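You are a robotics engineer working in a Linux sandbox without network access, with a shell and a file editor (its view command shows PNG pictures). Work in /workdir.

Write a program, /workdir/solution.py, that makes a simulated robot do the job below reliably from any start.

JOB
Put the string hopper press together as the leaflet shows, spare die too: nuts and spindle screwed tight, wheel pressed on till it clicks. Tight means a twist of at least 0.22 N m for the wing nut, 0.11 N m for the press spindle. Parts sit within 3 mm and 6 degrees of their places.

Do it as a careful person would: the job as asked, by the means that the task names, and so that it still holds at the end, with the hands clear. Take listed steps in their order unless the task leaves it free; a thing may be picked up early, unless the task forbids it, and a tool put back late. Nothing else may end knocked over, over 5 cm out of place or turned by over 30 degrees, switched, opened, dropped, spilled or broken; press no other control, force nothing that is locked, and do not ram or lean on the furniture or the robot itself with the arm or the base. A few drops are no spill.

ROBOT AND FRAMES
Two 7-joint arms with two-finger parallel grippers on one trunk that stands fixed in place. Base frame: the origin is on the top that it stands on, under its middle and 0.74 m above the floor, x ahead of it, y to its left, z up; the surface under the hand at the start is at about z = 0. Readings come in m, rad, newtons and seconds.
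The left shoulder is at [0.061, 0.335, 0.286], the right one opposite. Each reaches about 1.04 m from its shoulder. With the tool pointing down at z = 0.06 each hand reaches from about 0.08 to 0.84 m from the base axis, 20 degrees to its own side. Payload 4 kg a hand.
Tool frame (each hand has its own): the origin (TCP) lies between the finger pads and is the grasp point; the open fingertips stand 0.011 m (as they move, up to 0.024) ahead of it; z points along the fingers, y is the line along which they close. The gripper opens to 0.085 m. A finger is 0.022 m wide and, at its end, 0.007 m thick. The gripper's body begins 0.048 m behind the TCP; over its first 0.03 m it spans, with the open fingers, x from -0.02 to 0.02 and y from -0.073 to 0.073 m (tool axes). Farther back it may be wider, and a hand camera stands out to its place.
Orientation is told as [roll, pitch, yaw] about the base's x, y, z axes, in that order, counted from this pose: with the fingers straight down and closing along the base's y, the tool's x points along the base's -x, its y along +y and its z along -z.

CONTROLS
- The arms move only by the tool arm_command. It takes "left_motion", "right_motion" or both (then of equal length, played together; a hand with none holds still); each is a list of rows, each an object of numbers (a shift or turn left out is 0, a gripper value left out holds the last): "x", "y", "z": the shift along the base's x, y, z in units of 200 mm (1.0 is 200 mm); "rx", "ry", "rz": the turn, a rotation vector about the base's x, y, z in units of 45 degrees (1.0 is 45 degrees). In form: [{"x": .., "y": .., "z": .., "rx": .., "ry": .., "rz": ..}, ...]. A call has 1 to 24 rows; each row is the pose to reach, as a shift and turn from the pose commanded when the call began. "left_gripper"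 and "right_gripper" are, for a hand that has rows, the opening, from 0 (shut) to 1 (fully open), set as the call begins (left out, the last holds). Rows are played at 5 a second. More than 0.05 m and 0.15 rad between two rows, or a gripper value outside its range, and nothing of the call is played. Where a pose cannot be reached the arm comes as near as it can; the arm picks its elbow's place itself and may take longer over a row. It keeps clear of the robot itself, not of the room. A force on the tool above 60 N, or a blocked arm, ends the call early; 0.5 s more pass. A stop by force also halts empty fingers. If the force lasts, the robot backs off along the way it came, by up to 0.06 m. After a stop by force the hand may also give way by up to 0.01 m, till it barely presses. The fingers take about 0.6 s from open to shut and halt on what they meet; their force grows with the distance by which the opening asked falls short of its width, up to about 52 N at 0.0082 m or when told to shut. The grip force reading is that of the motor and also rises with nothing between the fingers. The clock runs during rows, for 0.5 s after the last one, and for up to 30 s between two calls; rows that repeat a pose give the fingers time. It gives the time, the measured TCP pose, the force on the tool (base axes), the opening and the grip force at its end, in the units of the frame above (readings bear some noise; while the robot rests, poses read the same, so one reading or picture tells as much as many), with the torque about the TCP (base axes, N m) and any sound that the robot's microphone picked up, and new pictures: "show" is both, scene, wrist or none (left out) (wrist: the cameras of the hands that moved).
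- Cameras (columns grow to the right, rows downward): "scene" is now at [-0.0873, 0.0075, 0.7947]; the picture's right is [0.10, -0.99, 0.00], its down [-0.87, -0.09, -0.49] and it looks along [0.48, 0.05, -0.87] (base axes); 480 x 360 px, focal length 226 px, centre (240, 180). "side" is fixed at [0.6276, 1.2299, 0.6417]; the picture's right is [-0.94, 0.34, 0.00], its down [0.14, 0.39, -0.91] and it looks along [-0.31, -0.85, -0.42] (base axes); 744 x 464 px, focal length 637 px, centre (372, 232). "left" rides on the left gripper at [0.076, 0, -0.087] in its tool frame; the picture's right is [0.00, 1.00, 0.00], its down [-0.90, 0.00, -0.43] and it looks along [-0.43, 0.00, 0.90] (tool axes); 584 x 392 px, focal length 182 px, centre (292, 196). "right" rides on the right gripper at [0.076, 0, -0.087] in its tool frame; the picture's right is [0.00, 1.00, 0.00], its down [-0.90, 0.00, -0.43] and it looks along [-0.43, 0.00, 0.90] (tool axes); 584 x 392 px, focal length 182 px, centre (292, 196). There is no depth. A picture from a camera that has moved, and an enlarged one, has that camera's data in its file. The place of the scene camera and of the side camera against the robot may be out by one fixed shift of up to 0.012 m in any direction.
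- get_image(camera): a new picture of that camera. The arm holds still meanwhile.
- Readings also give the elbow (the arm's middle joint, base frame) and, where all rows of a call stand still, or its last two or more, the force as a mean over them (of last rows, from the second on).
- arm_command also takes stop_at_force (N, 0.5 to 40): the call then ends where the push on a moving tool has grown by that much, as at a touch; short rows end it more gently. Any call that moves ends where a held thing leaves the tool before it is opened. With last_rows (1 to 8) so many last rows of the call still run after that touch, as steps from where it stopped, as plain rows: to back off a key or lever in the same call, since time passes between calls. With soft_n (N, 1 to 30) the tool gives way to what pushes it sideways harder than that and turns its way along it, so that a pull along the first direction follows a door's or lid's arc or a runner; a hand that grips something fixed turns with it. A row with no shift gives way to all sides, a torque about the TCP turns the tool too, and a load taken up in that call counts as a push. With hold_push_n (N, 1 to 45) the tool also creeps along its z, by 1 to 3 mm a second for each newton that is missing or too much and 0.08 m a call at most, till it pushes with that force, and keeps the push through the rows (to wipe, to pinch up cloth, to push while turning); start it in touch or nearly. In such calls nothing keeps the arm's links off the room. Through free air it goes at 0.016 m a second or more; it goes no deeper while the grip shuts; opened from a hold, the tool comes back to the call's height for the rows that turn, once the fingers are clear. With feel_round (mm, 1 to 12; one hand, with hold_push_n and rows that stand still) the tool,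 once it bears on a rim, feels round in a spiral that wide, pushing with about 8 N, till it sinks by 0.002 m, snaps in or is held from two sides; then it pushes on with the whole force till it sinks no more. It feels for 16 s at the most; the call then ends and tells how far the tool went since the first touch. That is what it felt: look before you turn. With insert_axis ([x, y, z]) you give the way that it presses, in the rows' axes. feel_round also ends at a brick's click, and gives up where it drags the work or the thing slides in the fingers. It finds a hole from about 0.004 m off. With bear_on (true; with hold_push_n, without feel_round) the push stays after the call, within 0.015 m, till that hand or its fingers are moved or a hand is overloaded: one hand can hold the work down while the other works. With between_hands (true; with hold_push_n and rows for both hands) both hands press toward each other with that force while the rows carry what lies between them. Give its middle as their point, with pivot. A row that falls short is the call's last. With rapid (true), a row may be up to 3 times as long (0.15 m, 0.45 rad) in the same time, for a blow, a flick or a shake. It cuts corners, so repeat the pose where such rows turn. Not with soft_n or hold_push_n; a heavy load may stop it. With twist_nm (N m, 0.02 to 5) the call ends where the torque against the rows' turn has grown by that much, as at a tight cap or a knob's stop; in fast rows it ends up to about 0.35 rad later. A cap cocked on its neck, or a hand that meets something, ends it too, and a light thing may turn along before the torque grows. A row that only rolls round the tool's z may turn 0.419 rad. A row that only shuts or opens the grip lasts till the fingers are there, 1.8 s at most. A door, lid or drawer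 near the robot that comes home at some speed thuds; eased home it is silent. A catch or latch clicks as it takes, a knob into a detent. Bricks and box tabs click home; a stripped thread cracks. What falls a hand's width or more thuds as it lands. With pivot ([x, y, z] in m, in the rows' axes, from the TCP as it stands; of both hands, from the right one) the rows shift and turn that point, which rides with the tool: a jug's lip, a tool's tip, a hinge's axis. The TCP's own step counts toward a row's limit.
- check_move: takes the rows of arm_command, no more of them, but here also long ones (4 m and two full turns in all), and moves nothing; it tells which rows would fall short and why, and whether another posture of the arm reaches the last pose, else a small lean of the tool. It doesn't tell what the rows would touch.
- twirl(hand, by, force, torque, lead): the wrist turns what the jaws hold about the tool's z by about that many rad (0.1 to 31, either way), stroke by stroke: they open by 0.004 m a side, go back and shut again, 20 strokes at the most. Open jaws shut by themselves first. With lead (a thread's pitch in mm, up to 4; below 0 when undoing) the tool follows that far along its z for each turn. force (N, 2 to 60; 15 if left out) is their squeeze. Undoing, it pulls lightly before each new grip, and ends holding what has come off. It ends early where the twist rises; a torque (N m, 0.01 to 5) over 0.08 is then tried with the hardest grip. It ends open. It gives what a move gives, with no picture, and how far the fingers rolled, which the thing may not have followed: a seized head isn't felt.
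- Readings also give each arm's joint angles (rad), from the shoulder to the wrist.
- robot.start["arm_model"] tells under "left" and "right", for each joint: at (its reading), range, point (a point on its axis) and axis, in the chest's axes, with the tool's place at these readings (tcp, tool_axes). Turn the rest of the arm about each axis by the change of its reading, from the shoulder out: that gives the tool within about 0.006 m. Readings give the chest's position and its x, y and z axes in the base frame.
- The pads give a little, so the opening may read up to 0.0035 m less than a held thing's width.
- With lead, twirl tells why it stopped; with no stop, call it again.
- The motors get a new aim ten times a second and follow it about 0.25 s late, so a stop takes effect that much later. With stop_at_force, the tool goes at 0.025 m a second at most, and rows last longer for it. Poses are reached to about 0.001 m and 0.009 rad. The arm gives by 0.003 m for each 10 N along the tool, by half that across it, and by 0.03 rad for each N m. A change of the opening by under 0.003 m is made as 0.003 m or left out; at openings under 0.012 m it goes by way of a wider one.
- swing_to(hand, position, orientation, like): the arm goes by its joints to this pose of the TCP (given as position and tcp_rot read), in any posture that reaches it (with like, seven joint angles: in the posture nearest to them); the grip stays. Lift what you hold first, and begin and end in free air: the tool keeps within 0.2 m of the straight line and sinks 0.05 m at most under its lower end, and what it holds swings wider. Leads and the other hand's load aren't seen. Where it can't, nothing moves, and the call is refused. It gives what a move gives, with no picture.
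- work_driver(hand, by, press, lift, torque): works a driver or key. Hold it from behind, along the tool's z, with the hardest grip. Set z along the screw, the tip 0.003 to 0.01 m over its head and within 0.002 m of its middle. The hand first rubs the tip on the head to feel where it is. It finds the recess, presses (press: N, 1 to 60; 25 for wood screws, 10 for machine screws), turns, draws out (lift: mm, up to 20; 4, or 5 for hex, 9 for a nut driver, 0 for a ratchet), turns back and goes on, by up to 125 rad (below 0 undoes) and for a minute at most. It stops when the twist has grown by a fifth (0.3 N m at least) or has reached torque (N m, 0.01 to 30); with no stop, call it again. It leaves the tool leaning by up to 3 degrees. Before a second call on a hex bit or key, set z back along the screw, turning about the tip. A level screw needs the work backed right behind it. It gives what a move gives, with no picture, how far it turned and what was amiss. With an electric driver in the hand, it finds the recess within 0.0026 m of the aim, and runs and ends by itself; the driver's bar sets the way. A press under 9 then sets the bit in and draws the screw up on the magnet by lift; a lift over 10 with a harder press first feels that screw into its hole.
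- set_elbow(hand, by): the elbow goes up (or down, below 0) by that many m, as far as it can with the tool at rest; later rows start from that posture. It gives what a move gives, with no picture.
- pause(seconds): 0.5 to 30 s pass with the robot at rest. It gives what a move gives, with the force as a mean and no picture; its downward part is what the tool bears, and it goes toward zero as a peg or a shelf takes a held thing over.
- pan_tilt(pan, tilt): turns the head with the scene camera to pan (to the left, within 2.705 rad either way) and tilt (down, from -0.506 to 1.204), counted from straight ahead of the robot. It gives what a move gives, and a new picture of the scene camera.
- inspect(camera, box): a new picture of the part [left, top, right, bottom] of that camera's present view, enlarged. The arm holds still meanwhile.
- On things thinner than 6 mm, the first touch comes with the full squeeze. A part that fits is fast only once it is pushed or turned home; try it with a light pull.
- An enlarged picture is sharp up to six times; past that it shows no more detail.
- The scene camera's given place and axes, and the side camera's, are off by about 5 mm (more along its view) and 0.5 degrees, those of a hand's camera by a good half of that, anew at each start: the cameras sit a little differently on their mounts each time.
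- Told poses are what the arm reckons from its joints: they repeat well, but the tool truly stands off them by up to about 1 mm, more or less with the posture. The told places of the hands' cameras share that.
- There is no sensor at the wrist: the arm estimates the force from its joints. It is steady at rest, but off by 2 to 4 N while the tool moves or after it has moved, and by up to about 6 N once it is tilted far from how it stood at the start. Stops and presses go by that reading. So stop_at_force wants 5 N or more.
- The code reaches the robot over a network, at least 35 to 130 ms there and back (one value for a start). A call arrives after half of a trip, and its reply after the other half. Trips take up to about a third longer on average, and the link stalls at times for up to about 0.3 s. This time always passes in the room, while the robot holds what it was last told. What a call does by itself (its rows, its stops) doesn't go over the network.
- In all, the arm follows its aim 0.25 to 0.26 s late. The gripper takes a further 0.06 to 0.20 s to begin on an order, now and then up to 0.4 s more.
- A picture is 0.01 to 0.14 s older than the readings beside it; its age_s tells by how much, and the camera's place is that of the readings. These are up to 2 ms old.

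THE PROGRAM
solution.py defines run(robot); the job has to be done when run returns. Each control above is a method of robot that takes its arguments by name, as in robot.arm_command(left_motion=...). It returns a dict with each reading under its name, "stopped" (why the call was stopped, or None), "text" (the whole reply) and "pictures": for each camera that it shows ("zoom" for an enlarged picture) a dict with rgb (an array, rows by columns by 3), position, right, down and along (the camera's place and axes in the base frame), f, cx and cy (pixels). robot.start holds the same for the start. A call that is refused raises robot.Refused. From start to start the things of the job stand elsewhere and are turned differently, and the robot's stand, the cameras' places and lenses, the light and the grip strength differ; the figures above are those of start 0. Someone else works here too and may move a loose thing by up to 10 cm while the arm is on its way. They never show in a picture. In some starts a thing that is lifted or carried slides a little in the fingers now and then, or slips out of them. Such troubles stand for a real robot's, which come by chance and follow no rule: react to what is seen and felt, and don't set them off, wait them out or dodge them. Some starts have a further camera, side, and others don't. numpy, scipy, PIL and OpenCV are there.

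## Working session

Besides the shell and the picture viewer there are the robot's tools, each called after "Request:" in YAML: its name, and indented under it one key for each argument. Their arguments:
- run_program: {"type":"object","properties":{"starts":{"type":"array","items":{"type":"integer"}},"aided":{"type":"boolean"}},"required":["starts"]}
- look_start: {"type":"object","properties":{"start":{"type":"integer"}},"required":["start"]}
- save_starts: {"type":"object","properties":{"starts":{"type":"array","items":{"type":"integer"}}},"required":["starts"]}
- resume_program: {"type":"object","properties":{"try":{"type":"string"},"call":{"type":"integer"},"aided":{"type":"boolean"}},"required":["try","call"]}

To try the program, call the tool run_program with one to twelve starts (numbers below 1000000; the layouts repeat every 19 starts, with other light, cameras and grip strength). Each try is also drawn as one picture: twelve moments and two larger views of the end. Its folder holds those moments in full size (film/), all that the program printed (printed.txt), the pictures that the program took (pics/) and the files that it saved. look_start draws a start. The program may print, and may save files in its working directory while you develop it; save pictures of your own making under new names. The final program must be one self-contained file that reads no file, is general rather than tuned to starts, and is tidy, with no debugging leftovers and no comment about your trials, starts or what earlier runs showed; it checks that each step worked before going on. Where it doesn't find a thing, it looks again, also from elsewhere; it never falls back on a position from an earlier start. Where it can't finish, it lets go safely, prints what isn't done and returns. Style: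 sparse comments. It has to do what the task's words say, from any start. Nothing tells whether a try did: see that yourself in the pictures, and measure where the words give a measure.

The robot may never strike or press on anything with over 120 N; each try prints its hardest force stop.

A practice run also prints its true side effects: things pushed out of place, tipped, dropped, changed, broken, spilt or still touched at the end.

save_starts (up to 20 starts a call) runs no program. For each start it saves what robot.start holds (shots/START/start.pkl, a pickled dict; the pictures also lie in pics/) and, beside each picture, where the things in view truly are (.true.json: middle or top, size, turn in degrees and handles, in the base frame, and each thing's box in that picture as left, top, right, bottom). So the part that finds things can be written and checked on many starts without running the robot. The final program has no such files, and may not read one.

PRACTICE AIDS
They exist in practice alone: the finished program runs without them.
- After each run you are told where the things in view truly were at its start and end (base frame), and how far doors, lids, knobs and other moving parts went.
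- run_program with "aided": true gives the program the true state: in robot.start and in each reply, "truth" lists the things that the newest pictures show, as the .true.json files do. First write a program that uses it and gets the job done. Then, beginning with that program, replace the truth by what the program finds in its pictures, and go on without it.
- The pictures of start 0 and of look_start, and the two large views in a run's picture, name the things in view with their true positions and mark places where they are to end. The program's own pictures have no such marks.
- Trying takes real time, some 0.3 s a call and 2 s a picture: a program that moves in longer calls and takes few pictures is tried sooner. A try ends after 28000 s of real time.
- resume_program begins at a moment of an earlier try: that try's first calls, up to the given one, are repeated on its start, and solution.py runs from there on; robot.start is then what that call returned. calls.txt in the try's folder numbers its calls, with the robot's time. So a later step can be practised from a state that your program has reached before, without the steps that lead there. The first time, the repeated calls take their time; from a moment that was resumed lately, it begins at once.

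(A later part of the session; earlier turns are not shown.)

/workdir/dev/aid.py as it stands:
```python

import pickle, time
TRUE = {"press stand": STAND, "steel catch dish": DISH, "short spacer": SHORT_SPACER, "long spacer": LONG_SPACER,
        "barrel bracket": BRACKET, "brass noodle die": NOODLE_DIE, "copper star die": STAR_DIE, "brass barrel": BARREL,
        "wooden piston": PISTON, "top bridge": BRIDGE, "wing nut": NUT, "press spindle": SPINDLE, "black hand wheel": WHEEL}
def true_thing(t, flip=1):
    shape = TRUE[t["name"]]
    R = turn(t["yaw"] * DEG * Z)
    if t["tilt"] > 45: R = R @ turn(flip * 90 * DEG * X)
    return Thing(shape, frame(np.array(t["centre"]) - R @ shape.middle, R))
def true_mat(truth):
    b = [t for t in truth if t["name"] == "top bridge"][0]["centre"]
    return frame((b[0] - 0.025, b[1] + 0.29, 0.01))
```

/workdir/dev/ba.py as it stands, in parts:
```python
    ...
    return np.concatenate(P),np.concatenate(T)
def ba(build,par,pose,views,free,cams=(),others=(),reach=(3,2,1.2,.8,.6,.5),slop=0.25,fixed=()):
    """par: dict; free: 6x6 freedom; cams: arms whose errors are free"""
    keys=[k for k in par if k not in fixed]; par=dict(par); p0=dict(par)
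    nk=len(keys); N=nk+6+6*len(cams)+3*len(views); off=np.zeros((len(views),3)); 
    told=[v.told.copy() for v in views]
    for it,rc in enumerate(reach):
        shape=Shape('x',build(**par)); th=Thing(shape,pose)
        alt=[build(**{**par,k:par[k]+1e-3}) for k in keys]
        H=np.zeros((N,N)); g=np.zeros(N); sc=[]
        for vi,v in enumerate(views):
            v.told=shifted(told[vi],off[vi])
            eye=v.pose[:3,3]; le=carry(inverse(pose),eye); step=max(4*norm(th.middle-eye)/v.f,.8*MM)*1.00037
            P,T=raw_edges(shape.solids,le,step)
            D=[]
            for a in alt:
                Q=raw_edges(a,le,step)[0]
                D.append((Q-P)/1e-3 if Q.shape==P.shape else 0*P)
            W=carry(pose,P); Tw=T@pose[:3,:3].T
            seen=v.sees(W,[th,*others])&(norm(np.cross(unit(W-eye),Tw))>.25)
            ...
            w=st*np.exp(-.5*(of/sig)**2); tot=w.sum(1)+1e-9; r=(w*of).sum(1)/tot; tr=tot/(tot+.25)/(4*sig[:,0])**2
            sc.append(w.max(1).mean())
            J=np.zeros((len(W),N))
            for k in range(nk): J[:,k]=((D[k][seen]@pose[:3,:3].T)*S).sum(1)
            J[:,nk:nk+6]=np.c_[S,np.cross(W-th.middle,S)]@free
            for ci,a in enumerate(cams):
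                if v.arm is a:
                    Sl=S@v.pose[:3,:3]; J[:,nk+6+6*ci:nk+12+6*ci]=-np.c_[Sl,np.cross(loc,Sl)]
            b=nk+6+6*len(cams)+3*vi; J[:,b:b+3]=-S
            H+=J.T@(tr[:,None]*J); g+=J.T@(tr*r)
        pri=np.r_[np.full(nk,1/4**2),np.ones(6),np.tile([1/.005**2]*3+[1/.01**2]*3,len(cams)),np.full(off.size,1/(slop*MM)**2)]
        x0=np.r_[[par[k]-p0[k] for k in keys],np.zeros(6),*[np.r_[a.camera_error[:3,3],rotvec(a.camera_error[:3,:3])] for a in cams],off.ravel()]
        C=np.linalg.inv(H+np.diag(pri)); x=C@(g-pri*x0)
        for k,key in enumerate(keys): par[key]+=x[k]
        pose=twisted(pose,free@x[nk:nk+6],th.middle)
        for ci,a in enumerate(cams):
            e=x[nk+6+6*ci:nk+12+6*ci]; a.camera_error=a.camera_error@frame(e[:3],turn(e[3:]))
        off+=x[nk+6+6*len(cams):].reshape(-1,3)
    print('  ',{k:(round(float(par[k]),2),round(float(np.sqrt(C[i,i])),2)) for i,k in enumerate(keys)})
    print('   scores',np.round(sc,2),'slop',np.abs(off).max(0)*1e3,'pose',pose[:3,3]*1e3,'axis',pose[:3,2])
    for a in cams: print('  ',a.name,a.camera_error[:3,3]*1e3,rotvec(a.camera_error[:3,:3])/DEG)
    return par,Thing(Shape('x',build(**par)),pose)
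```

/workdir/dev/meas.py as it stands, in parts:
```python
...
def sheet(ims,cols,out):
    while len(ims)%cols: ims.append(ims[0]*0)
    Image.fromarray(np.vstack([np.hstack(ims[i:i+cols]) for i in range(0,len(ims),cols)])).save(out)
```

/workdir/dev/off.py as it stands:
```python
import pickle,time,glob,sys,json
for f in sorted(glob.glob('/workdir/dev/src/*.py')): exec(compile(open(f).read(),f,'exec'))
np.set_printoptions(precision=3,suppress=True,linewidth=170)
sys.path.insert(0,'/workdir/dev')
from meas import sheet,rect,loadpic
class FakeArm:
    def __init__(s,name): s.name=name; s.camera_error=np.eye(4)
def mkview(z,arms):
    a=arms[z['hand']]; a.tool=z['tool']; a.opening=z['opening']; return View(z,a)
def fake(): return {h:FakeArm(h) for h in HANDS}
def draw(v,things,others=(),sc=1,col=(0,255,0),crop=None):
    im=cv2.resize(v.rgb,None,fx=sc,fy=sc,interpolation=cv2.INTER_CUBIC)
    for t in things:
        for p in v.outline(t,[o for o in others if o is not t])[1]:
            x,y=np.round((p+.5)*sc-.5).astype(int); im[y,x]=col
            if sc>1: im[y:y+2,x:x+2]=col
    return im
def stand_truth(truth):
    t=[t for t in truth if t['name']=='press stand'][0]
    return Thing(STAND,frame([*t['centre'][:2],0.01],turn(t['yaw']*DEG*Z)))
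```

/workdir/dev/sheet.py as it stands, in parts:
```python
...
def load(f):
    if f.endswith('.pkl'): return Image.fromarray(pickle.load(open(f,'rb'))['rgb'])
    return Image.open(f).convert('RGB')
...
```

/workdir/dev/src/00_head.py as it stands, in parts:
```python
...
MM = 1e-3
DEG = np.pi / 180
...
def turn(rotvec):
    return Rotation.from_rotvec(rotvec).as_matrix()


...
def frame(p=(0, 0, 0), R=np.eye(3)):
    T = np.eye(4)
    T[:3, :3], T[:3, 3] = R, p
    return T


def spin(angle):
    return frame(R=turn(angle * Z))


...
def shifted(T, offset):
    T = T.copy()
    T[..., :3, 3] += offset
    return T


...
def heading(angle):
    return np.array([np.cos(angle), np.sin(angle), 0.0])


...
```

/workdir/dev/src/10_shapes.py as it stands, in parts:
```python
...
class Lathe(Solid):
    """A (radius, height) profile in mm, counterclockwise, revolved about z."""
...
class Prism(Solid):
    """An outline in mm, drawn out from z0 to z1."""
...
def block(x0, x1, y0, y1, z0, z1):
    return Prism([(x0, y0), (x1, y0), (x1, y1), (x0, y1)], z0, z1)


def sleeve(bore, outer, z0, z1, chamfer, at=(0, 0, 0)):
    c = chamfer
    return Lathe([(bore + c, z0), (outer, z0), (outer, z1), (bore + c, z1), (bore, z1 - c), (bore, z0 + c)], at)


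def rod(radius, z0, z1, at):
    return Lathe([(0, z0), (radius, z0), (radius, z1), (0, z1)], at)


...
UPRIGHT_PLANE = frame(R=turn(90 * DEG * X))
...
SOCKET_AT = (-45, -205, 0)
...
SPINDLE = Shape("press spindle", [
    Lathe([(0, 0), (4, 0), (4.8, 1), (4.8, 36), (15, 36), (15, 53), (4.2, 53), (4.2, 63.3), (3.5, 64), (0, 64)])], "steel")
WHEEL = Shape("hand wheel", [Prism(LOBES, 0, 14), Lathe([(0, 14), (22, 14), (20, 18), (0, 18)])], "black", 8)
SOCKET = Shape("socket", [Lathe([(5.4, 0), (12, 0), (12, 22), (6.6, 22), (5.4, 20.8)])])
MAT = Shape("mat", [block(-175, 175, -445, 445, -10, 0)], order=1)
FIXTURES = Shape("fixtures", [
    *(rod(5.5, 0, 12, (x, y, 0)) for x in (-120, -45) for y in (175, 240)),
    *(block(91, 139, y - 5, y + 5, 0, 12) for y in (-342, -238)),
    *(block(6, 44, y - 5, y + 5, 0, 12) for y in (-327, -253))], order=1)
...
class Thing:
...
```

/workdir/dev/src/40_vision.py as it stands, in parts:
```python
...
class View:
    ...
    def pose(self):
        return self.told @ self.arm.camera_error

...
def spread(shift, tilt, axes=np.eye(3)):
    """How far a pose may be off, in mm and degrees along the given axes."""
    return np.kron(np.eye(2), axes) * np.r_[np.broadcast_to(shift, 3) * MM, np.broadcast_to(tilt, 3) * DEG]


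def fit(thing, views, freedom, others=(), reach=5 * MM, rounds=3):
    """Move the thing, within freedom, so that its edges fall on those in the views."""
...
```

View /workdir/pics/a.png

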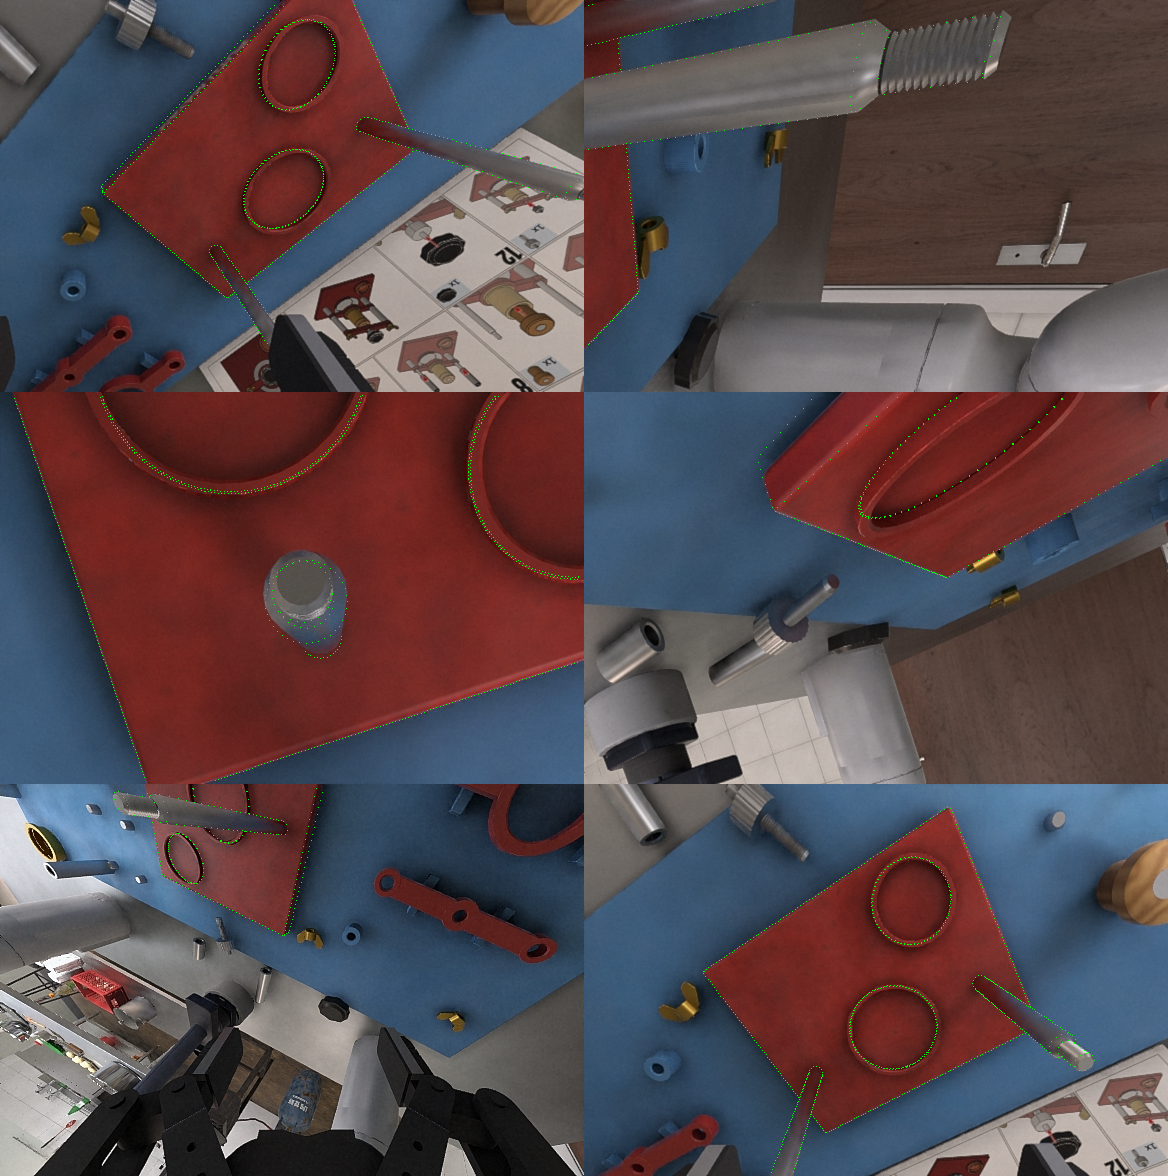

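```bash
cd /workdir; python3 - <<'E'
s=open('dev/ba.py').read()
s=s.replace("N=nk+6+6*len(cams)+3*len(views)","N=nk+6+6*len(cams)+3*len(views)+1; fs=0.; f0=[v.f for v in views]")
s=s.replace("v.told=shifted(told[vi],off[vi])","v.told=shifted(told[vi],off[vi]); v.f=f0[vi]*(1+fs)")
s=s.replace("J[:,b:b+3]=-S","J[:,b:b+3]=-S; J[:,-1]=((uv-v.centre)*n).sum(1)")
s=s.replace("np.full(off.size,1/(slop*MM)**2)]","np.full(off.size,1/(slop*MM)**2),1/fsig**2]").replace("off.ravel()]","off.ravel(),fs]")
s=s.replace("off+=x[nk+6+6*len(cams):].reshape(-1,3)","off+=x[nk+6+6*len(cams):-1].reshape(-1,3); fs+=x[-1]").replace("fixed=()):","fixed=(),fsig=1e-6):").replace("'axis',pose[:3,2])","'axis',pose[:3,2],'fs',fs)")
open('dev/ba.py','w').write(s)
E
cat > /tmp/s.py <<'E'
exec(open('dev/ba.py').read())
d=pickle.load(open('runs/007_start0/data.pkl','rb')); d6=pickle.load(open('runs/006_start0/data.pkl','rb'))
def build(bx,by,b,b0,px,py,ri,ro,rz,sx,sy,si,so,pr,z1,z2,tr,z3,top,ry):
    post=[(0,b),(pr,b),(pr,z1),(tr,z2),(tr,z3-1),(top,z3),(0,z3)]
    return [block(-bx,bx,-by,by,b0,b),Lathe([(ri,b),(ro,b),(ro,rz),(ri,rz)],(0,ry,0)),Lathe([(si,b),(so,b),(so,rz),(si,rz)],(sx,sy,0)),Lathe(post,(-px,py,0)),Lathe(post,(px,py,0))]
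for b,fsig in((14,1e-6),(16,1e-6),(14,.02)):
    arms=fake()
    for h,E in pickle.load(open('dev/cam0.pkl','rb')).items(): arms[h].camera_error=E
    vs=[mkview(z,arms) for z in d['views'] if z['tag'] in('stand','tip','base')]+[mkview(z,arms) for z in d6['calib']]
    par=dict(bx=109.3,by=89.3,b=b,b0=1,px=80,py=30,ri=35.5,ro=39.5,rz=b+6,sx=-60,sy=-50,si=26.5,so=30.5,pr=6,z1=162,z2=166,tr=4,z3=182,top=3.2,ry=30)
    par,th=ba(build,par,stand_truth(d['truth']).pose,vs,spread((1,1,.01),(.01,.01,.5)),list(arms.values()),reach=(2,2,1.5,1.5,1,1,1,.7,.7,.5,.5),fsig=fsig)
sheet([draw(vs[i],[th]) for i in (5,7,8,13)],2,'pics/a.png')
E
python3 /tmp/s.py
```

```text
   {'bx': (109.07, 0.11), 'by': (89.16, 0.09), 'b': (17.83, 0.22), 'b0': (5.65, 0.43), 'px': (79.87, 0.08), 'py': (29.93, 0.09), 'ri': (36.12, 0.07), 'ro': (39.75, 0.07), 'rz': (19.33, 0.24), 'sx': (-60.08, 0.1), 'sy': (-50.46, 0.11), 'si': (27.01, 0.08), 'so': (30.78, 0.08), 'pr': (5.9, 0.04), 'z1': (162.12, 0.43), 'z2': (165.26, 0.38), 'tr': (3.91, 0.08), 'z3': (181.76, 0.3), 'top': (3.0, 0.15), 'ry': (29.82, 0.09)}
   scores [0.59 0.58 0.48 0.46 0.58 0.65 0.48 0.52 0.42 0.46 0.56 0.58 0.59 0.58 0.53 0.57 0.45 0.59 0.53] slop [0.817 0.681 0.437] pose [310.581  15.522  10.001] axis [ 0.    -0.001  1.   ] fs -3.151320508665372e-10
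   left [-1.486 -1.953 10.247] [-0.075  0.237  0.267]
   right [ 2.798 -2.148  1.025] [-0.205  0.04   0.129]
   {'bx': (109.04, 0.1), 'by': (89.19, 0.09), 'b': (17.8, 0.22), 'b0': (5.57, 0.44), 'px': (79.82, 0.08), 'py': (29.9, 0.09), 'ri': (36.2, 0.07), 'ro': (39.6, 0.07), 'rz': (23.63, 0.23), 'sx': (-60.05, 0.1), 'sy': (-49.99, 0.1), 'si': (27.01, 0.08), 'so': (30.72, 0.08), 'pr': (5.9, 0.04), 'z1': (161.99, 0.43), 'z2': (165.23, 0.36), 'tr': (3.9, 0.08), 'z3': (181.74, 0.3), 'top': (3.07, 0.15), 'ry': (29.67, 0.09)}
   scores [0.59 0.64 0.53 0.52 0.63 0.65 0.55 0.56 0.48 0.47 0.62 0.55 0.6  0.66 0.68 0.67 0.56 0.62 0.61] slop [0.916 0.718 0.237] pose [310.629  15.599  10.   ] axis [ 0.    -0.001  1.   ] fs -1.5476338902791213e-10
   left [-1.428 -1.93   9.989] [-0.104  0.213  0.26 ]
   right [ 2.991 -2.191  1.132] [-0.205  0.     0.127]
   {'bx': (109.07, 0.11), 'by': (89.17, 0.09), 'b': (17.92, 0.23), 'b0': (5.69, 0.43), 'px': (79.88, 0.08), 'py': (29.93, 0.09), 'ri': (36.12, 0.07), 'ro': (39.8, 0.07), 'rz': (19.39, 0.24), 'sx': (-60.13, 0.1), 'sy': (-50.47, 0.11), 'si': (26.99, 0.08), 'so': (30.79, 0.08), 'pr': (5.9, 0.04), 'z1': (162.01, 0.43), 'z2': (165.17, 0.39), 'tr': (3.92, 0.08), 'z3': (181.65, 0.31), 'top': (3.01, 0.15), 'ry': (29.83, 0.09)}
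   scores [0.59 0.57 0.48 0.45 0.58 0.64 0.47 0.52 0.42 0.47 0.56 0.57 0.6  0.59 0.54 0.57 0.45 0.59 0.53] slop [0.796 0.684 0.422] pose [310.574  15.521  10.001] axis [ 0.    -0.001  1.   ] fs -0.001956967142337426
   left [-1.481 -2.08  10.63 ] [-0.106  0.238  0.267]
   right [ 2.813 -2.281  1.421] [-0.233  0.036  0.125]
```

View /workdir/pics/a.png

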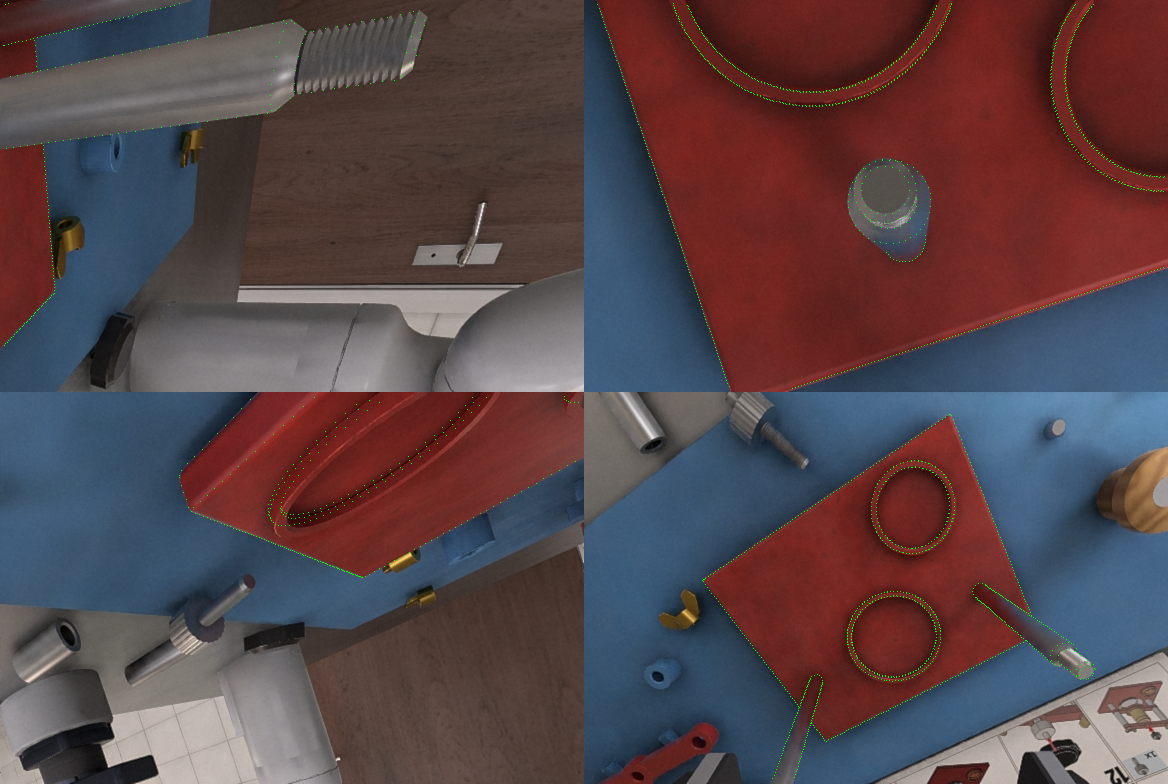

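```bash
cd /workdir; cat > /tmp/s.py <<'E'
exec(open('dev/ba.py').read())
d=pickle.load(open('runs/007_start0/data.pkl','rb')); arms=fake()
arms['left'].camera_error=frame(np.array([-1.43,-1.93,10.0])*MM,turn(np.array([-.1,.213,.26])*DEG))
arms['right'].camera_error=frame(np.array([2.99,-2.19,1.13])*MM,turn(np.array([-.205,0,.127])*DEG))
pickle.dump({h:a.camera_error for h,a in arms.items()},open('dev/cam0.pkl','wb'))
V=lambda tag:[mkview(z,arms) for z in d['views'] if z['tag']==tag]
TT=lambda n,k=0,flip=1:true_thing([t for t in d['truth'] if t['name']==n][k],flip)
F=spread((1,1,.5),(.01,.01,.01)); R=(2,2,1.5,1.5,1,1,.7,.7,.5,.5,.3,.3); ims=[]
def go(tag,build,par,pose,F=F,show=(0,),**k):
    print(tag); vs=V(tag); par,th=ba(build,par,pose,vs,F,reach=R,slop=.4,**k); ims.extend(draw(vs[i],[th]) for i in show); return th
go('piston',lambda r,R,h,H,c,s:[Lathe([(0,0),(r-1,0),(r,1),(r,h),(R,h),(R,H),(0,H)]),rod(c,H-.1,H+s,(0,0,0))],dict(r=18,R=25.5,h=36,H=52,c=9,s=.2),TT('wooden piston').pose)
go('catch dish',lambda r,h,R,H,ri,hi,f:[Lathe([(0,0),(r,0),(r,h),(R,H-.7),(R-.3,H),(ri,hi),(ri,f),(0,f)])],dict(r=34,h=6,R=50,H=20,ri=32.6,hi=7,f=2),TT('steel catch dish').pose,show=(0,1))
cup=lambda r,h,R,H,b,c,f:[Lathe([(0,0),(r-1,0),(r,1),(r,h),(R,h),(R,H),(b+c,H),(b,H-c),(b,f),(0,f)])]
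go('star die',cup,dict(r=25.5,h=12,R=29.6,H=18,b=22.4,c=1.2,f=4),TT('copper star die').pose)
go('noodle die',cup,dict(r=25.5,h=12,R=29.6,H=18,b=22.4,c=1.2,f=4),TT('brass noodle die').pose)
for flip in (1,-1):
    f=fit(TT('brass barrel',0,flip),V('barrel'),spread(1,1)); print(flip,f.score)
    if flip==1 or f.score>best.score: best=f
go('barrel',lambda b,r,h,R,H,B:[Lathe([(b,0),(r-1,0),(r,1),(r,h),(R,h),(R,H),(B+1.5,H),(B,H-1.5),(B,h),(b,h-1)])],dict(b=18.5,r=22,h=14,R=25.5,H=62,B=19),best.thing.pose,spread(1,.5),show=(1,))
sheet(ims,2,'pics/a.png')
sheet([cv2.resize(z['rgb'],None,fx=.67,fy=.67,interpolation=cv2.INTER_AREA) for z in d['views'] if z['tag'] in('socket','hand wheel','bridge','wing nut','press spindle')],3,'pics/b.png')
E
python3 /tmp/s.py
```

```text
piston
   {'r': (17.64, 0.1), 'R': (25.36, 0.07), 'h': (34.69, 0.2), 'H': (48.68, 0.2), 'c': (8.92, 0.09), 's': (2.15, 0.15)}
   scores [0.65 0.69 0.76] slop [0.225 0.374 0.365] pose [331.549 220.39   11.801] axis [-0.  0.  1.] fs -3.749883100350173e-10
catch dish
   {'r': (34.06, 0.09), 'h': (7.59, 0.16), 'R': (49.83, 0.1), 'H': (18.39, 0.14), 'ri': (34.06, 0.09), 'hi': (7.56, 0.16), 'f': (0.01, 0.18)}
   scores [0.58 0.57 0.75] slop [0.403 0.267 0.193] pose [465.468 447.298  10.114] axis [-0. -0.  1.] fs -4.2935808817101193e-10
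star die
   {'r': (25.82, 0.15), 'h': (11.86, 0.16), 'R': (29.43, 0.09), 'H': (17.34, 0.14), 'b': (22.5, 0.08), 'c': (0.86, 0.08), 'f': (2.53, 0.2)}
   scores [0.61 0.59] slop [0.112 0.033 0.082] pose [308.085 407.15    9.566] axis [-0.  0.  1.] fs 1.97023586968555e-11
noodle die
   {'r': (25.87, 0.16), 'h': (11.82, 0.17), 'R': (29.43, 0.08), 'H': (17.04, 0.14), 'b': (22.39, 0.07), 'c': (0.11, 0.06), 'f': (2.55, 0.21)}
   scores [0.48 0.68] slop [0.093 0.037 0.055] pose [170.06  405.55    9.973] axis [-0.  0.  1.] fs 5.275669534460674e-11
1 0.2356226301586196
-1 0.5811352445676473
barrel
   {'b': (18.32, 0.1), 'r': (21.79, 0.07), 'h': (13.99, 0.07), 'R': (25.3, 0.07), 'H': (61.77, 0.16), 'B': (18.49, 0.38)}
   scores [0.68 0.59 0.69] slop [0.23  0.16  0.206] pose [530.951 321.009  24.52 ] axis [ 0.999 -0.036  0.002] fs -1.6142785158023873e-10
```

View /workdir/pics/a.png

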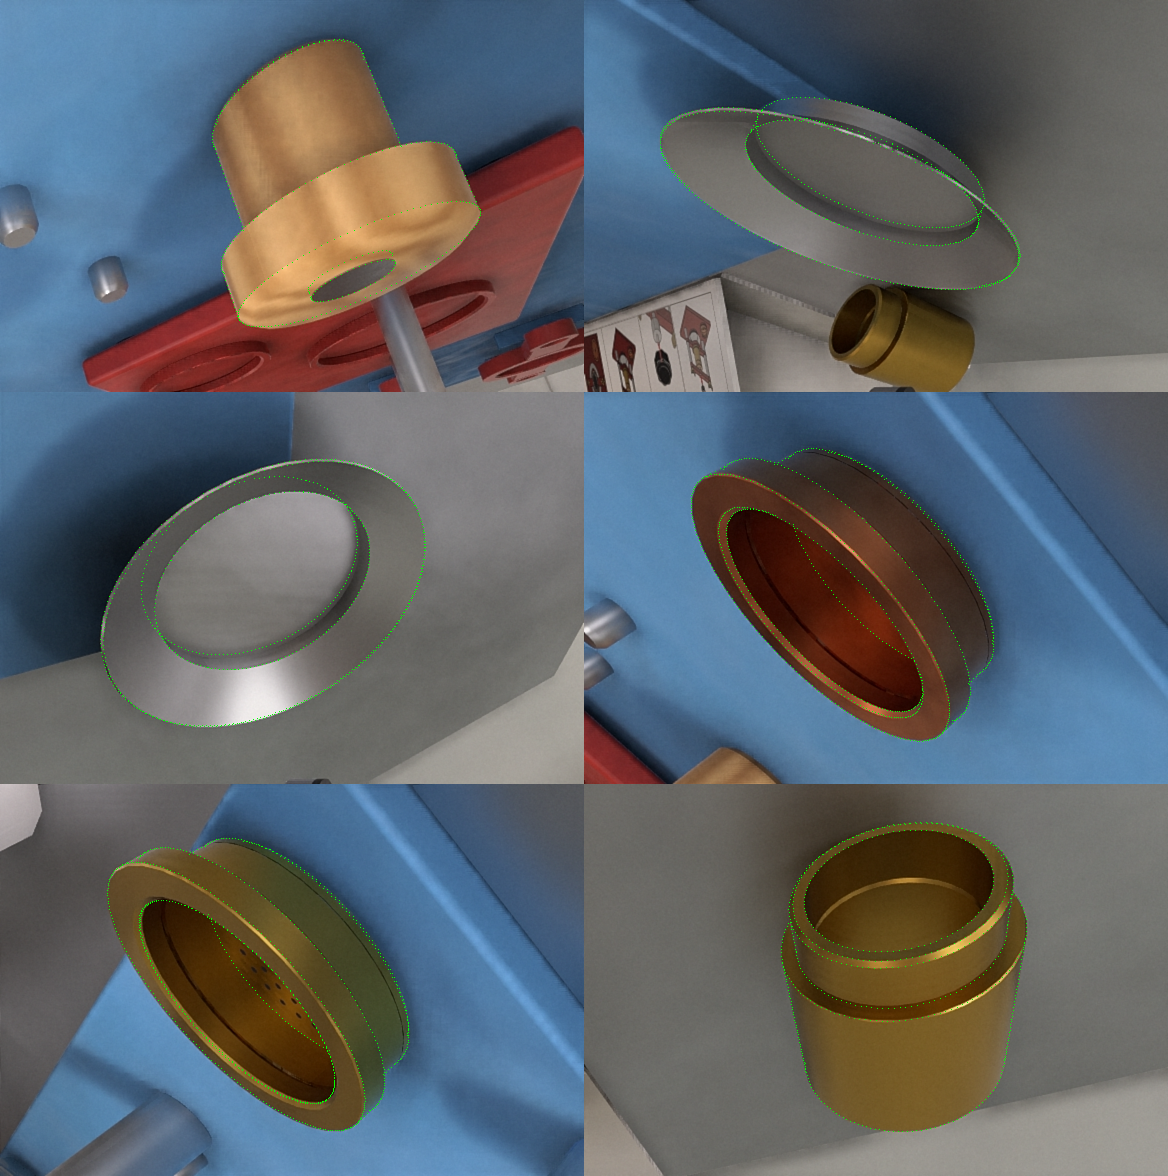

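View /workdir/pics/b.png

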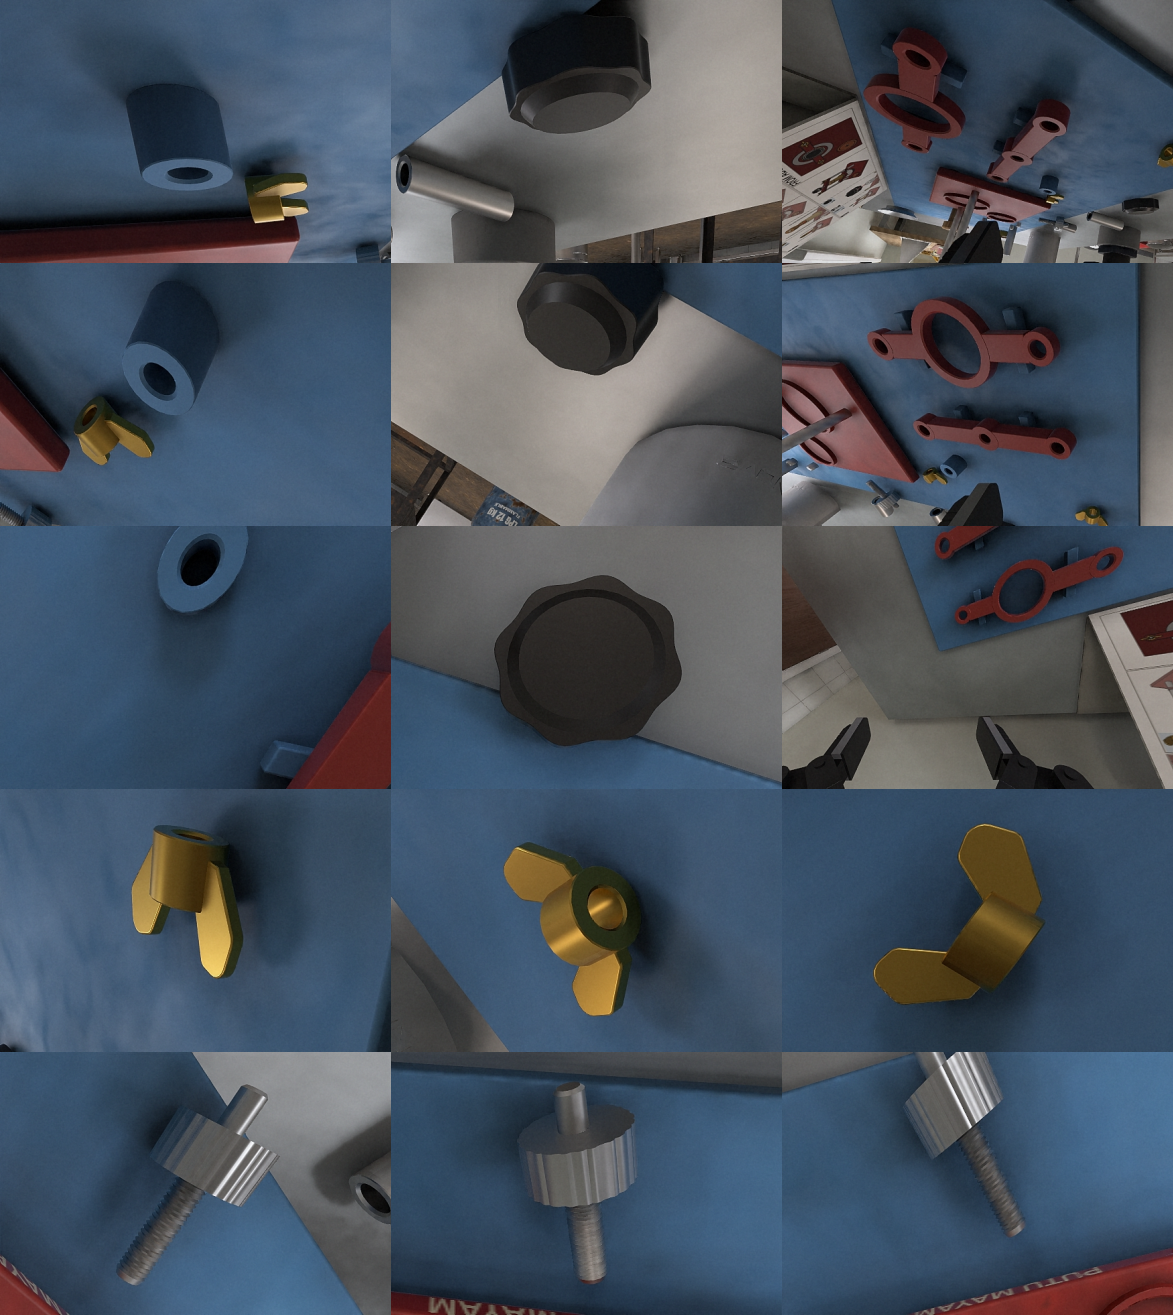

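```bash
cd /workdir; cat > /tmp/s.py <<'E'
exec(open('dev/ba.py').read())
d=pickle.load(open('runs/007_start0/data.pkl','rb')); d6=pickle.load(open('runs/006_start0/data.pkl','rb')); arms=fake()
for h,E in pickle.load(open('dev/cam0.pkl','rb')).items(): arms[h].camera_error=E
V=lambda *tag:[mkview(z,arms) for z in d['views'] if z['tag'] in tag]
TT=lambda n,k=0,flip=1:true_thing([t for t in d['truth'] if t['name']==n][k],flip)
F=spread((1,1,.3),(.01,.01,.01)); R=(2,2,1.5,1.5,1,1,.7,.7,.5,.5,.3,.3); ims=[]
def go(tag,build,par,pose,F=F,show=(0,),R=R,vs=None,**k):
    print(tag); vs=vs or V(tag); par,th=ba(build,par,pose,vs,F,reach=R,slop=.4,**k); ims.extend(draw(vs[i],[th]) for i in show); return th
def bestflip(n,tag):
    fs=[fit(TT(n,0,flip),V(tag),spread(1.5,3)) for flip in (1,-1)]; print([f.score for f in fs]); return max(fs,key=lambda f:f.score).thing.pose
M=true_mat(d['truth'])
f=fit(Thing(SOCKET,shifted(M,np.array(SOCKET_AT)*MM)),V('socket'),spread((4,4,2),.01),reach=9*MM); print(f.score,f.thing.pose[:3,3]-M[:3,3])
go('socket',lambda b,R,H,c:[Lathe([(b,0),(R,0),(R,H),(b+c,H),(b,H-c)])],dict(b=5.4,R=12,H=22,c=1.2),frame(np.r_[f.thing.pose[:2,3],.01]))
go('press spindle',lambda t,h,R,H,s,S:[Lathe([(0,0),(t-1,0),(t,1),(t,h),(R,h),(R,H),(s,H),(s,S-.7),(s-.7,S),(0,S)])],dict(t=4.8,h=36,R=15,H=53,s=4.2,S=64),bestflip('press spindle','press spindle'),spread(1,1))
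def nut(b,R,H,t,x0,y0,x1,y1,x2,y2,x3,y3,x4,y4,x5,y5,x6,y6):
    W=[(x0,y0),(x1,y1),(x2,y2),(x3,y3),(x4,y4),(x5,y5),(x6,y6)]
    return [sleeve(b,R,0,H,.6),Prism(W,-t,t,UPRIGHT_PLANE),Prism(W,-t,t,spin(np.pi)@UPRIGHT_PLANE)]
W=[(8.5, 3), (12, 3), (20.8, 14.5), (19.7, 21), (16.5,23), (11.5, 22), (6.3, 12)]
go('wing nut',nut,dict(b=4.2,R=9,H=12,t=2,**{f'{c}{i}':p[j] for i,p in enumerate(W) for j,c in enumerate('xy')}),bestflip('wing nut','wing nut'),spread(1,2),show=(1,2),R=R[4:],fixed=('x0',))
def wheel(r,a,h,r1,r2,H): return [Prism([(r+a*np.cos(8*t))*heading(t)[:2] for t in np.arange(64)*np.pi/32],0,h),Lathe([(0,h),(r1,h),(r2,H),(0,H)])]
best=None
for yaw in np.arange(0,45,9):
  for az in np.arange(0,360,45):
    t=TT('black hand wheel'); Rr=turn(13*DEG*heading(az*DEG))@turn(yaw*DEG*Z); t=Thing(WHEEL,frame(t.middle-Rr@WHEEL.middle,Rr))
    if az not in (225,270,315): continue
    f=fit(t,V('hand wheel'),spread(1.5,4),rounds=2)
    if best is None or f.score>best.score: best=f
print(best.score)
go('hand wheel',wheel,dict(r=27.7,a=1.3,h=14,r1=24,r2=21,H=18),best.thing.pose,spread(1,2),show=(0,2))
vs=V('bridge')+[V('stand')[i] for i in (0,7)]
go('bracket',lambda b,R,w,h,p,e,eb:[sleeve(b,R,0,h,1.5),block(R-2,70,-w,w,0,h),block(-70,2-R,-w,w,0,h),sleeve(eb,e,0,h,1.4,(p,0,0)),sleeve(eb,e,0,h,1.4,(-p,0,0))],dict(b=26.3,R=36,w=11,h=12,p=80,e=13,eb=6.7),TT('barrel bracket').pose,spread((1,1,.3),(.01,.01,.5)),vs=vs,show=(1,))
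go('bridge',lambda b,R,w,h,p,e,eb:[sleeve(b,R,0,h,1.2),block(R-4,70,-w,w,0,h),block(-70,4-R,-w,w,0,h),sleeve(eb,e,0,h,1.4,(p,0,0)),sleeve(eb,e,0,h,1.4,(-p,0,0))],dict(b=5.3,R=15,w=10,h=16,p=80,e=13,eb=6.7),TT('top bridge').pose,spread((1,1,.3),(.01,.01,.5)),vs=vs,show=())
sheet(ims[:-1],2,'pics/a.png')
fx=[Thing(s,M) for s in (MAT,FIXTURES)]
sheet([draw(v,fx) for v in V('pegs')+V('bridge')[1:]],2,'pics/b.png')
E
python3 /tmp/s.py
```

```text
0.46004365819199355 [-0.045 -0.199 -0.001]
socket
   {'b': (6.15, 0.09), 'R': (11.77, 0.06), 'H': (19.85, 0.15), 'c': (-0.01, 0.1)}
   scores [0.71 0.57 0.36] slop [0.055 0.194 0.196] pose [ 265.264 -184.862   10.915] axis [-0. -0.  1.] fs -1.3360361548373614e-10
[np.float64(0.06649642692632728), np.float64(0.1322510536824817)]
press spindle
   {'t': (4.63, 0.1), 'h': (35.81, 0.3), 'R': (15.18, 0.14), 'H': (53.46, 0.39), 's': (3.93, 0.4), 'S': (63.62, 0.46)}
   scores [0.08 0.14 0.14] slop [0.038 0.057 0.011] pose [179.995 -16.573  20.586] axis [-0.333  0.935  0.122] fs 2.9922858112561982e-12
[np.float64(0.5826658751106857), np.float64(0.15205119520298305)]
wing nut
   {'b': (4.35, 0.1), 'R': (8.8, 0.08), 'H': (11.96, 0.12), 't': (1.81, 0.08), 'y0': (2.51, 0.31), 'x1': (11.91, 0.31), 'y1': (3.07, 0.32), 'x2': (20.76, 0.18), 'y2': (14.08, 0.27), 'x3': (19.33, 0.27), 'y3': (21.14, 0.49), 'x4': (16.78, 0.52), 'y4': (23.0, 0.24), 'x5': (11.34, 0.24), 'y5': (21.82, 0.29), 'x6': (6.21, 1.87), 'y6': (12.12, 3.52)}
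   scores [0.66 0.65 0.63] slop [0.157 0.252 0.075] pose [ 226.175 -371.33    18.511] axis [-0.978  0.21  -0.002] fs -1.2842245889753583e-11
0.33080500242008265
hand wheel
   {'r': (27.49, 0.08), 'a': (1.17, 0.06), 'h': (13.84, 0.15), 'r1': (23.68, 0.09), 'r2': (19.75, 0.08), 'H': (17.87, 0.17)}
   scores [0.65 0.63 0.66] slop [0.395 0.779 0.111] pose [ 123.951 -213.096    7.437] axis [-0.226 -0.001  0.974] fs -2.7550836115441776e-10
bracket
   {'b': (26.38, 0.14), 'R': (35.74, 0.15), 'w': (10.7, 0.15), 'h': (11.91, 0.23), 'p': (79.89, 0.24), 'e': (12.85, 0.15), 'eb': (6.37, 0.19)}
   scores [0.58 0.68 0.54 0.52 0.2 ] slop [0.299 0.335 0.281] pose [ 425.715 -274.821   22.017] axis [-0. -0.  1.] fs -9.83848502025021e-10
bridge
   {'b': (5.16, 0.43), 'R': (14.84, 0.3), 'w': (9.61, 0.17), 'h': (15.55, 0.34), 'p': (80.21, 0.3), 'e': (12.8, 0.2), 'eb': (6.18, 0.25)}
   scores [0.59 0.65 0.56 0.53 0.47] slop [0.361 0.183 0.053] pose [ 335.787 -274.073   21.862] axis [-0. -0.  1.] fs -7.975374125171899e-10
```

View /workdir/pics/a.png

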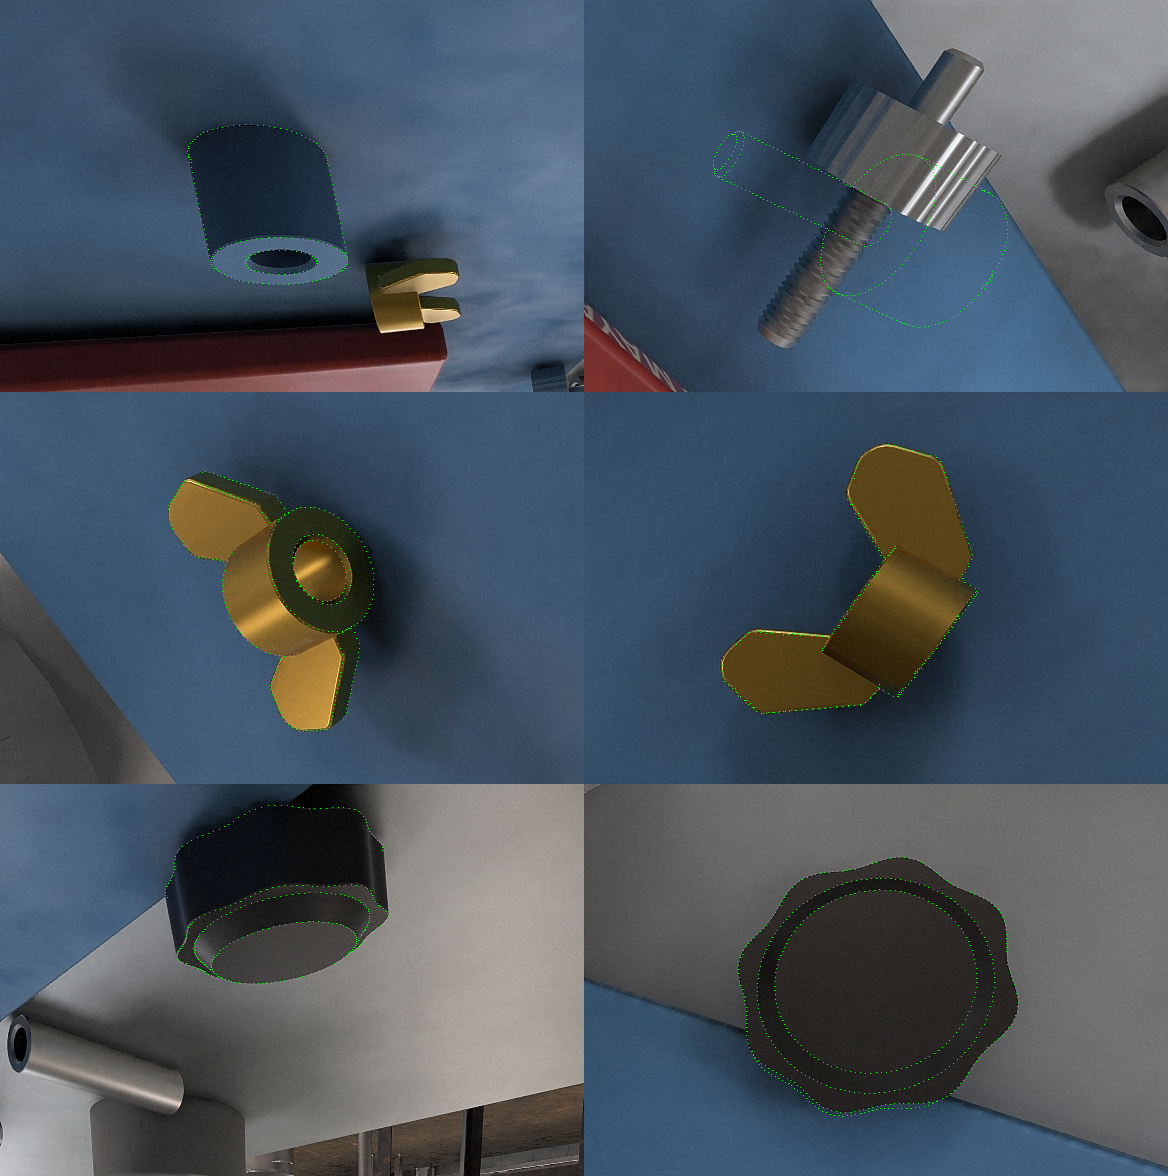

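View /workdir/pics/b.png

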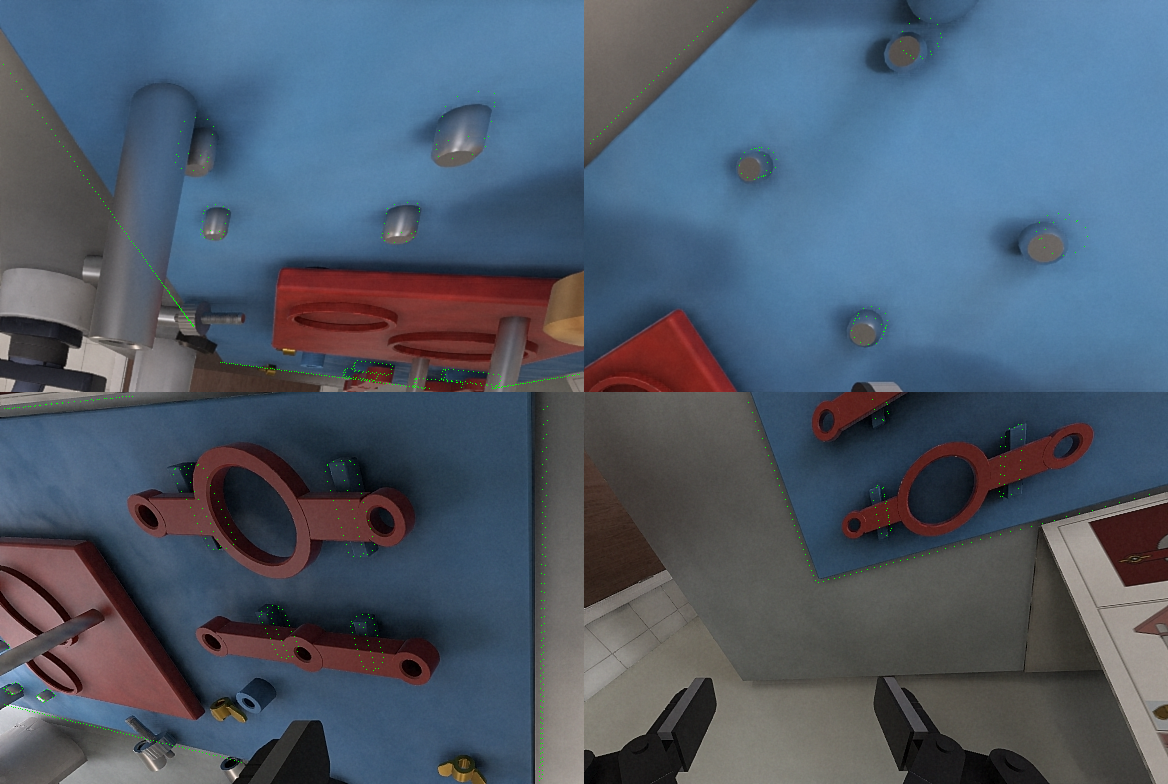

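```bash
cd /workdir; python3 - <<'E'
s=open('/tmp/s.py').read()
head=s[:s.index("f=fit(Thing(SOCKET")]
open('/tmp/s2.py','w').write(head+'''
fs=[]
for yaw in (21+90,21-90):
    Rr=turn(yaw*DEG*Z)@turn(90*DEG*X); t=Thing(SPINDLE,frame(np.array([.167,.012,.025])-Rr@SPINDLE.middle,Rr)); fs.append(fit(t,V('press spindle'),spread(2,4)))
print([f.score for f in fs]); f=max(fs,key=lambda f:f.score)
go('press spindle',lambda t,h,R,H,s,S:[Lathe([(0,0),(t-1,0),(t,1),(t,h),(R,h),(R,H),(s,H),(s,S-.7),(s-.7,S),(0,S)])],dict(t=4.8,h=36,R=15,H=53,s=4.2,S=64),f.thing.pose,spread(1,1),show=(0,1))
vs=V('pegs','bridge','stand')+[mkview(z,arms) for z in d6['survey']]
others=[true_thing(t) for t in d['truth']]
go('mat',lambda x,y:[block(-x,x,-y,y,-10,0)],dict(x=170,y=440),M,spread((1,1,.01),.01),vs=vs,show=(),others=others)
go('pegs',lambda r,h,x0,x1,y0,y1:[Lathe([(0,0),(r,0),(r,h-1.5),(r-1.5,h),(0,h)],(x,y,0)) for x in (x0,x1) for y in (y0,y1)],dict(r=5.5,h=12,x0=-120,x1=-45,y0=172,y1=237),M,spread(.01,.01),R=(4,4,3,3)+R,vs=vs,show=(0,),others=others)
go('long spacer',lambda b,r,h,c:[sleeve(b,r,0,h,c)],dict(b=6.5,r=11,h=80,c=1.1),TT('long spacer').pose,spread((1,1,.01),.01),vs=V('long spacer','pegs'),show=(0,))
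sheet(ims,2,'pics/a.png')
''')
E
python3 /tmp/s2.py
```

```text
[np.float64(0.17286256085174115), np.float64(0.2957717416128059)]
press spindle
   {'t': (4.25, 0.07), 'h': (36.45, 0.23), 'R': (14.78, 0.08), 'H': (52.62, 0.25), 's': (3.67, 0.1), 'S': (64.63, 0.29)}
   scores [0.41 0.39 0.44] slop [0.38  0.119 0.208] pose [198.563  23.762  23.946] axis [-0.938 -0.347 -0.007] fs -7.071612949478861e-11
mat
   {'x': (169.08, 0.1), 'y': (438.69, 0.15)}
   scores [0.79 0.64 0.78 0.82 0.89 0.72 0.86 0.77 0.57 0.66 0.72 0.51 0.55 0.65 0.84 0.8  0.77 0.81 0.7  0.68 0.86 0.78 0.85 0.93 0.87 0.92 0.72 0.75 0.72 0.84] slop [0.457 0.441 0.445] pose [310.783  16.215   9.997] axis [-0. -0.  1.] fs -2.5112476404641143e-09
pegs
   {'r': (5.83, 0.07), 'h': (12.22, 0.23), 'x0': (-119.13, 0.22), 'x1': (-44.47, 0.2), 'y0': (173.18, 0.25), 'y1': (234.89, 0.24)}
   scores [0.   0.   0.57 0.57 0.7  0.53 0.48 0.   0.56 0.36 0.37 0.3  0.34 0.   0.   0.   0.   0.   0.   0.45 0.   0.   0.5  0.   0.   0.   0.   0.63 0.   0.  ] slop [0.173 0.302 0.235] pose [310.008  15.003  10.005] axis [0. 0. 1.] fs 3.7014661210282547e-10
long spacer
   {'b': (6.5, 0.12), 'r': (10.92, 0.07), 'h': (79.56, 0.27), 'c': (1.0, 0.15)}
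   scores [0.51 0.38 0.57] slop [0.192 0.299 0.293] pose [180.598 268.655  10.   ] axis [-0.  0.  1.] fs -3.2431557879393854e-10
```

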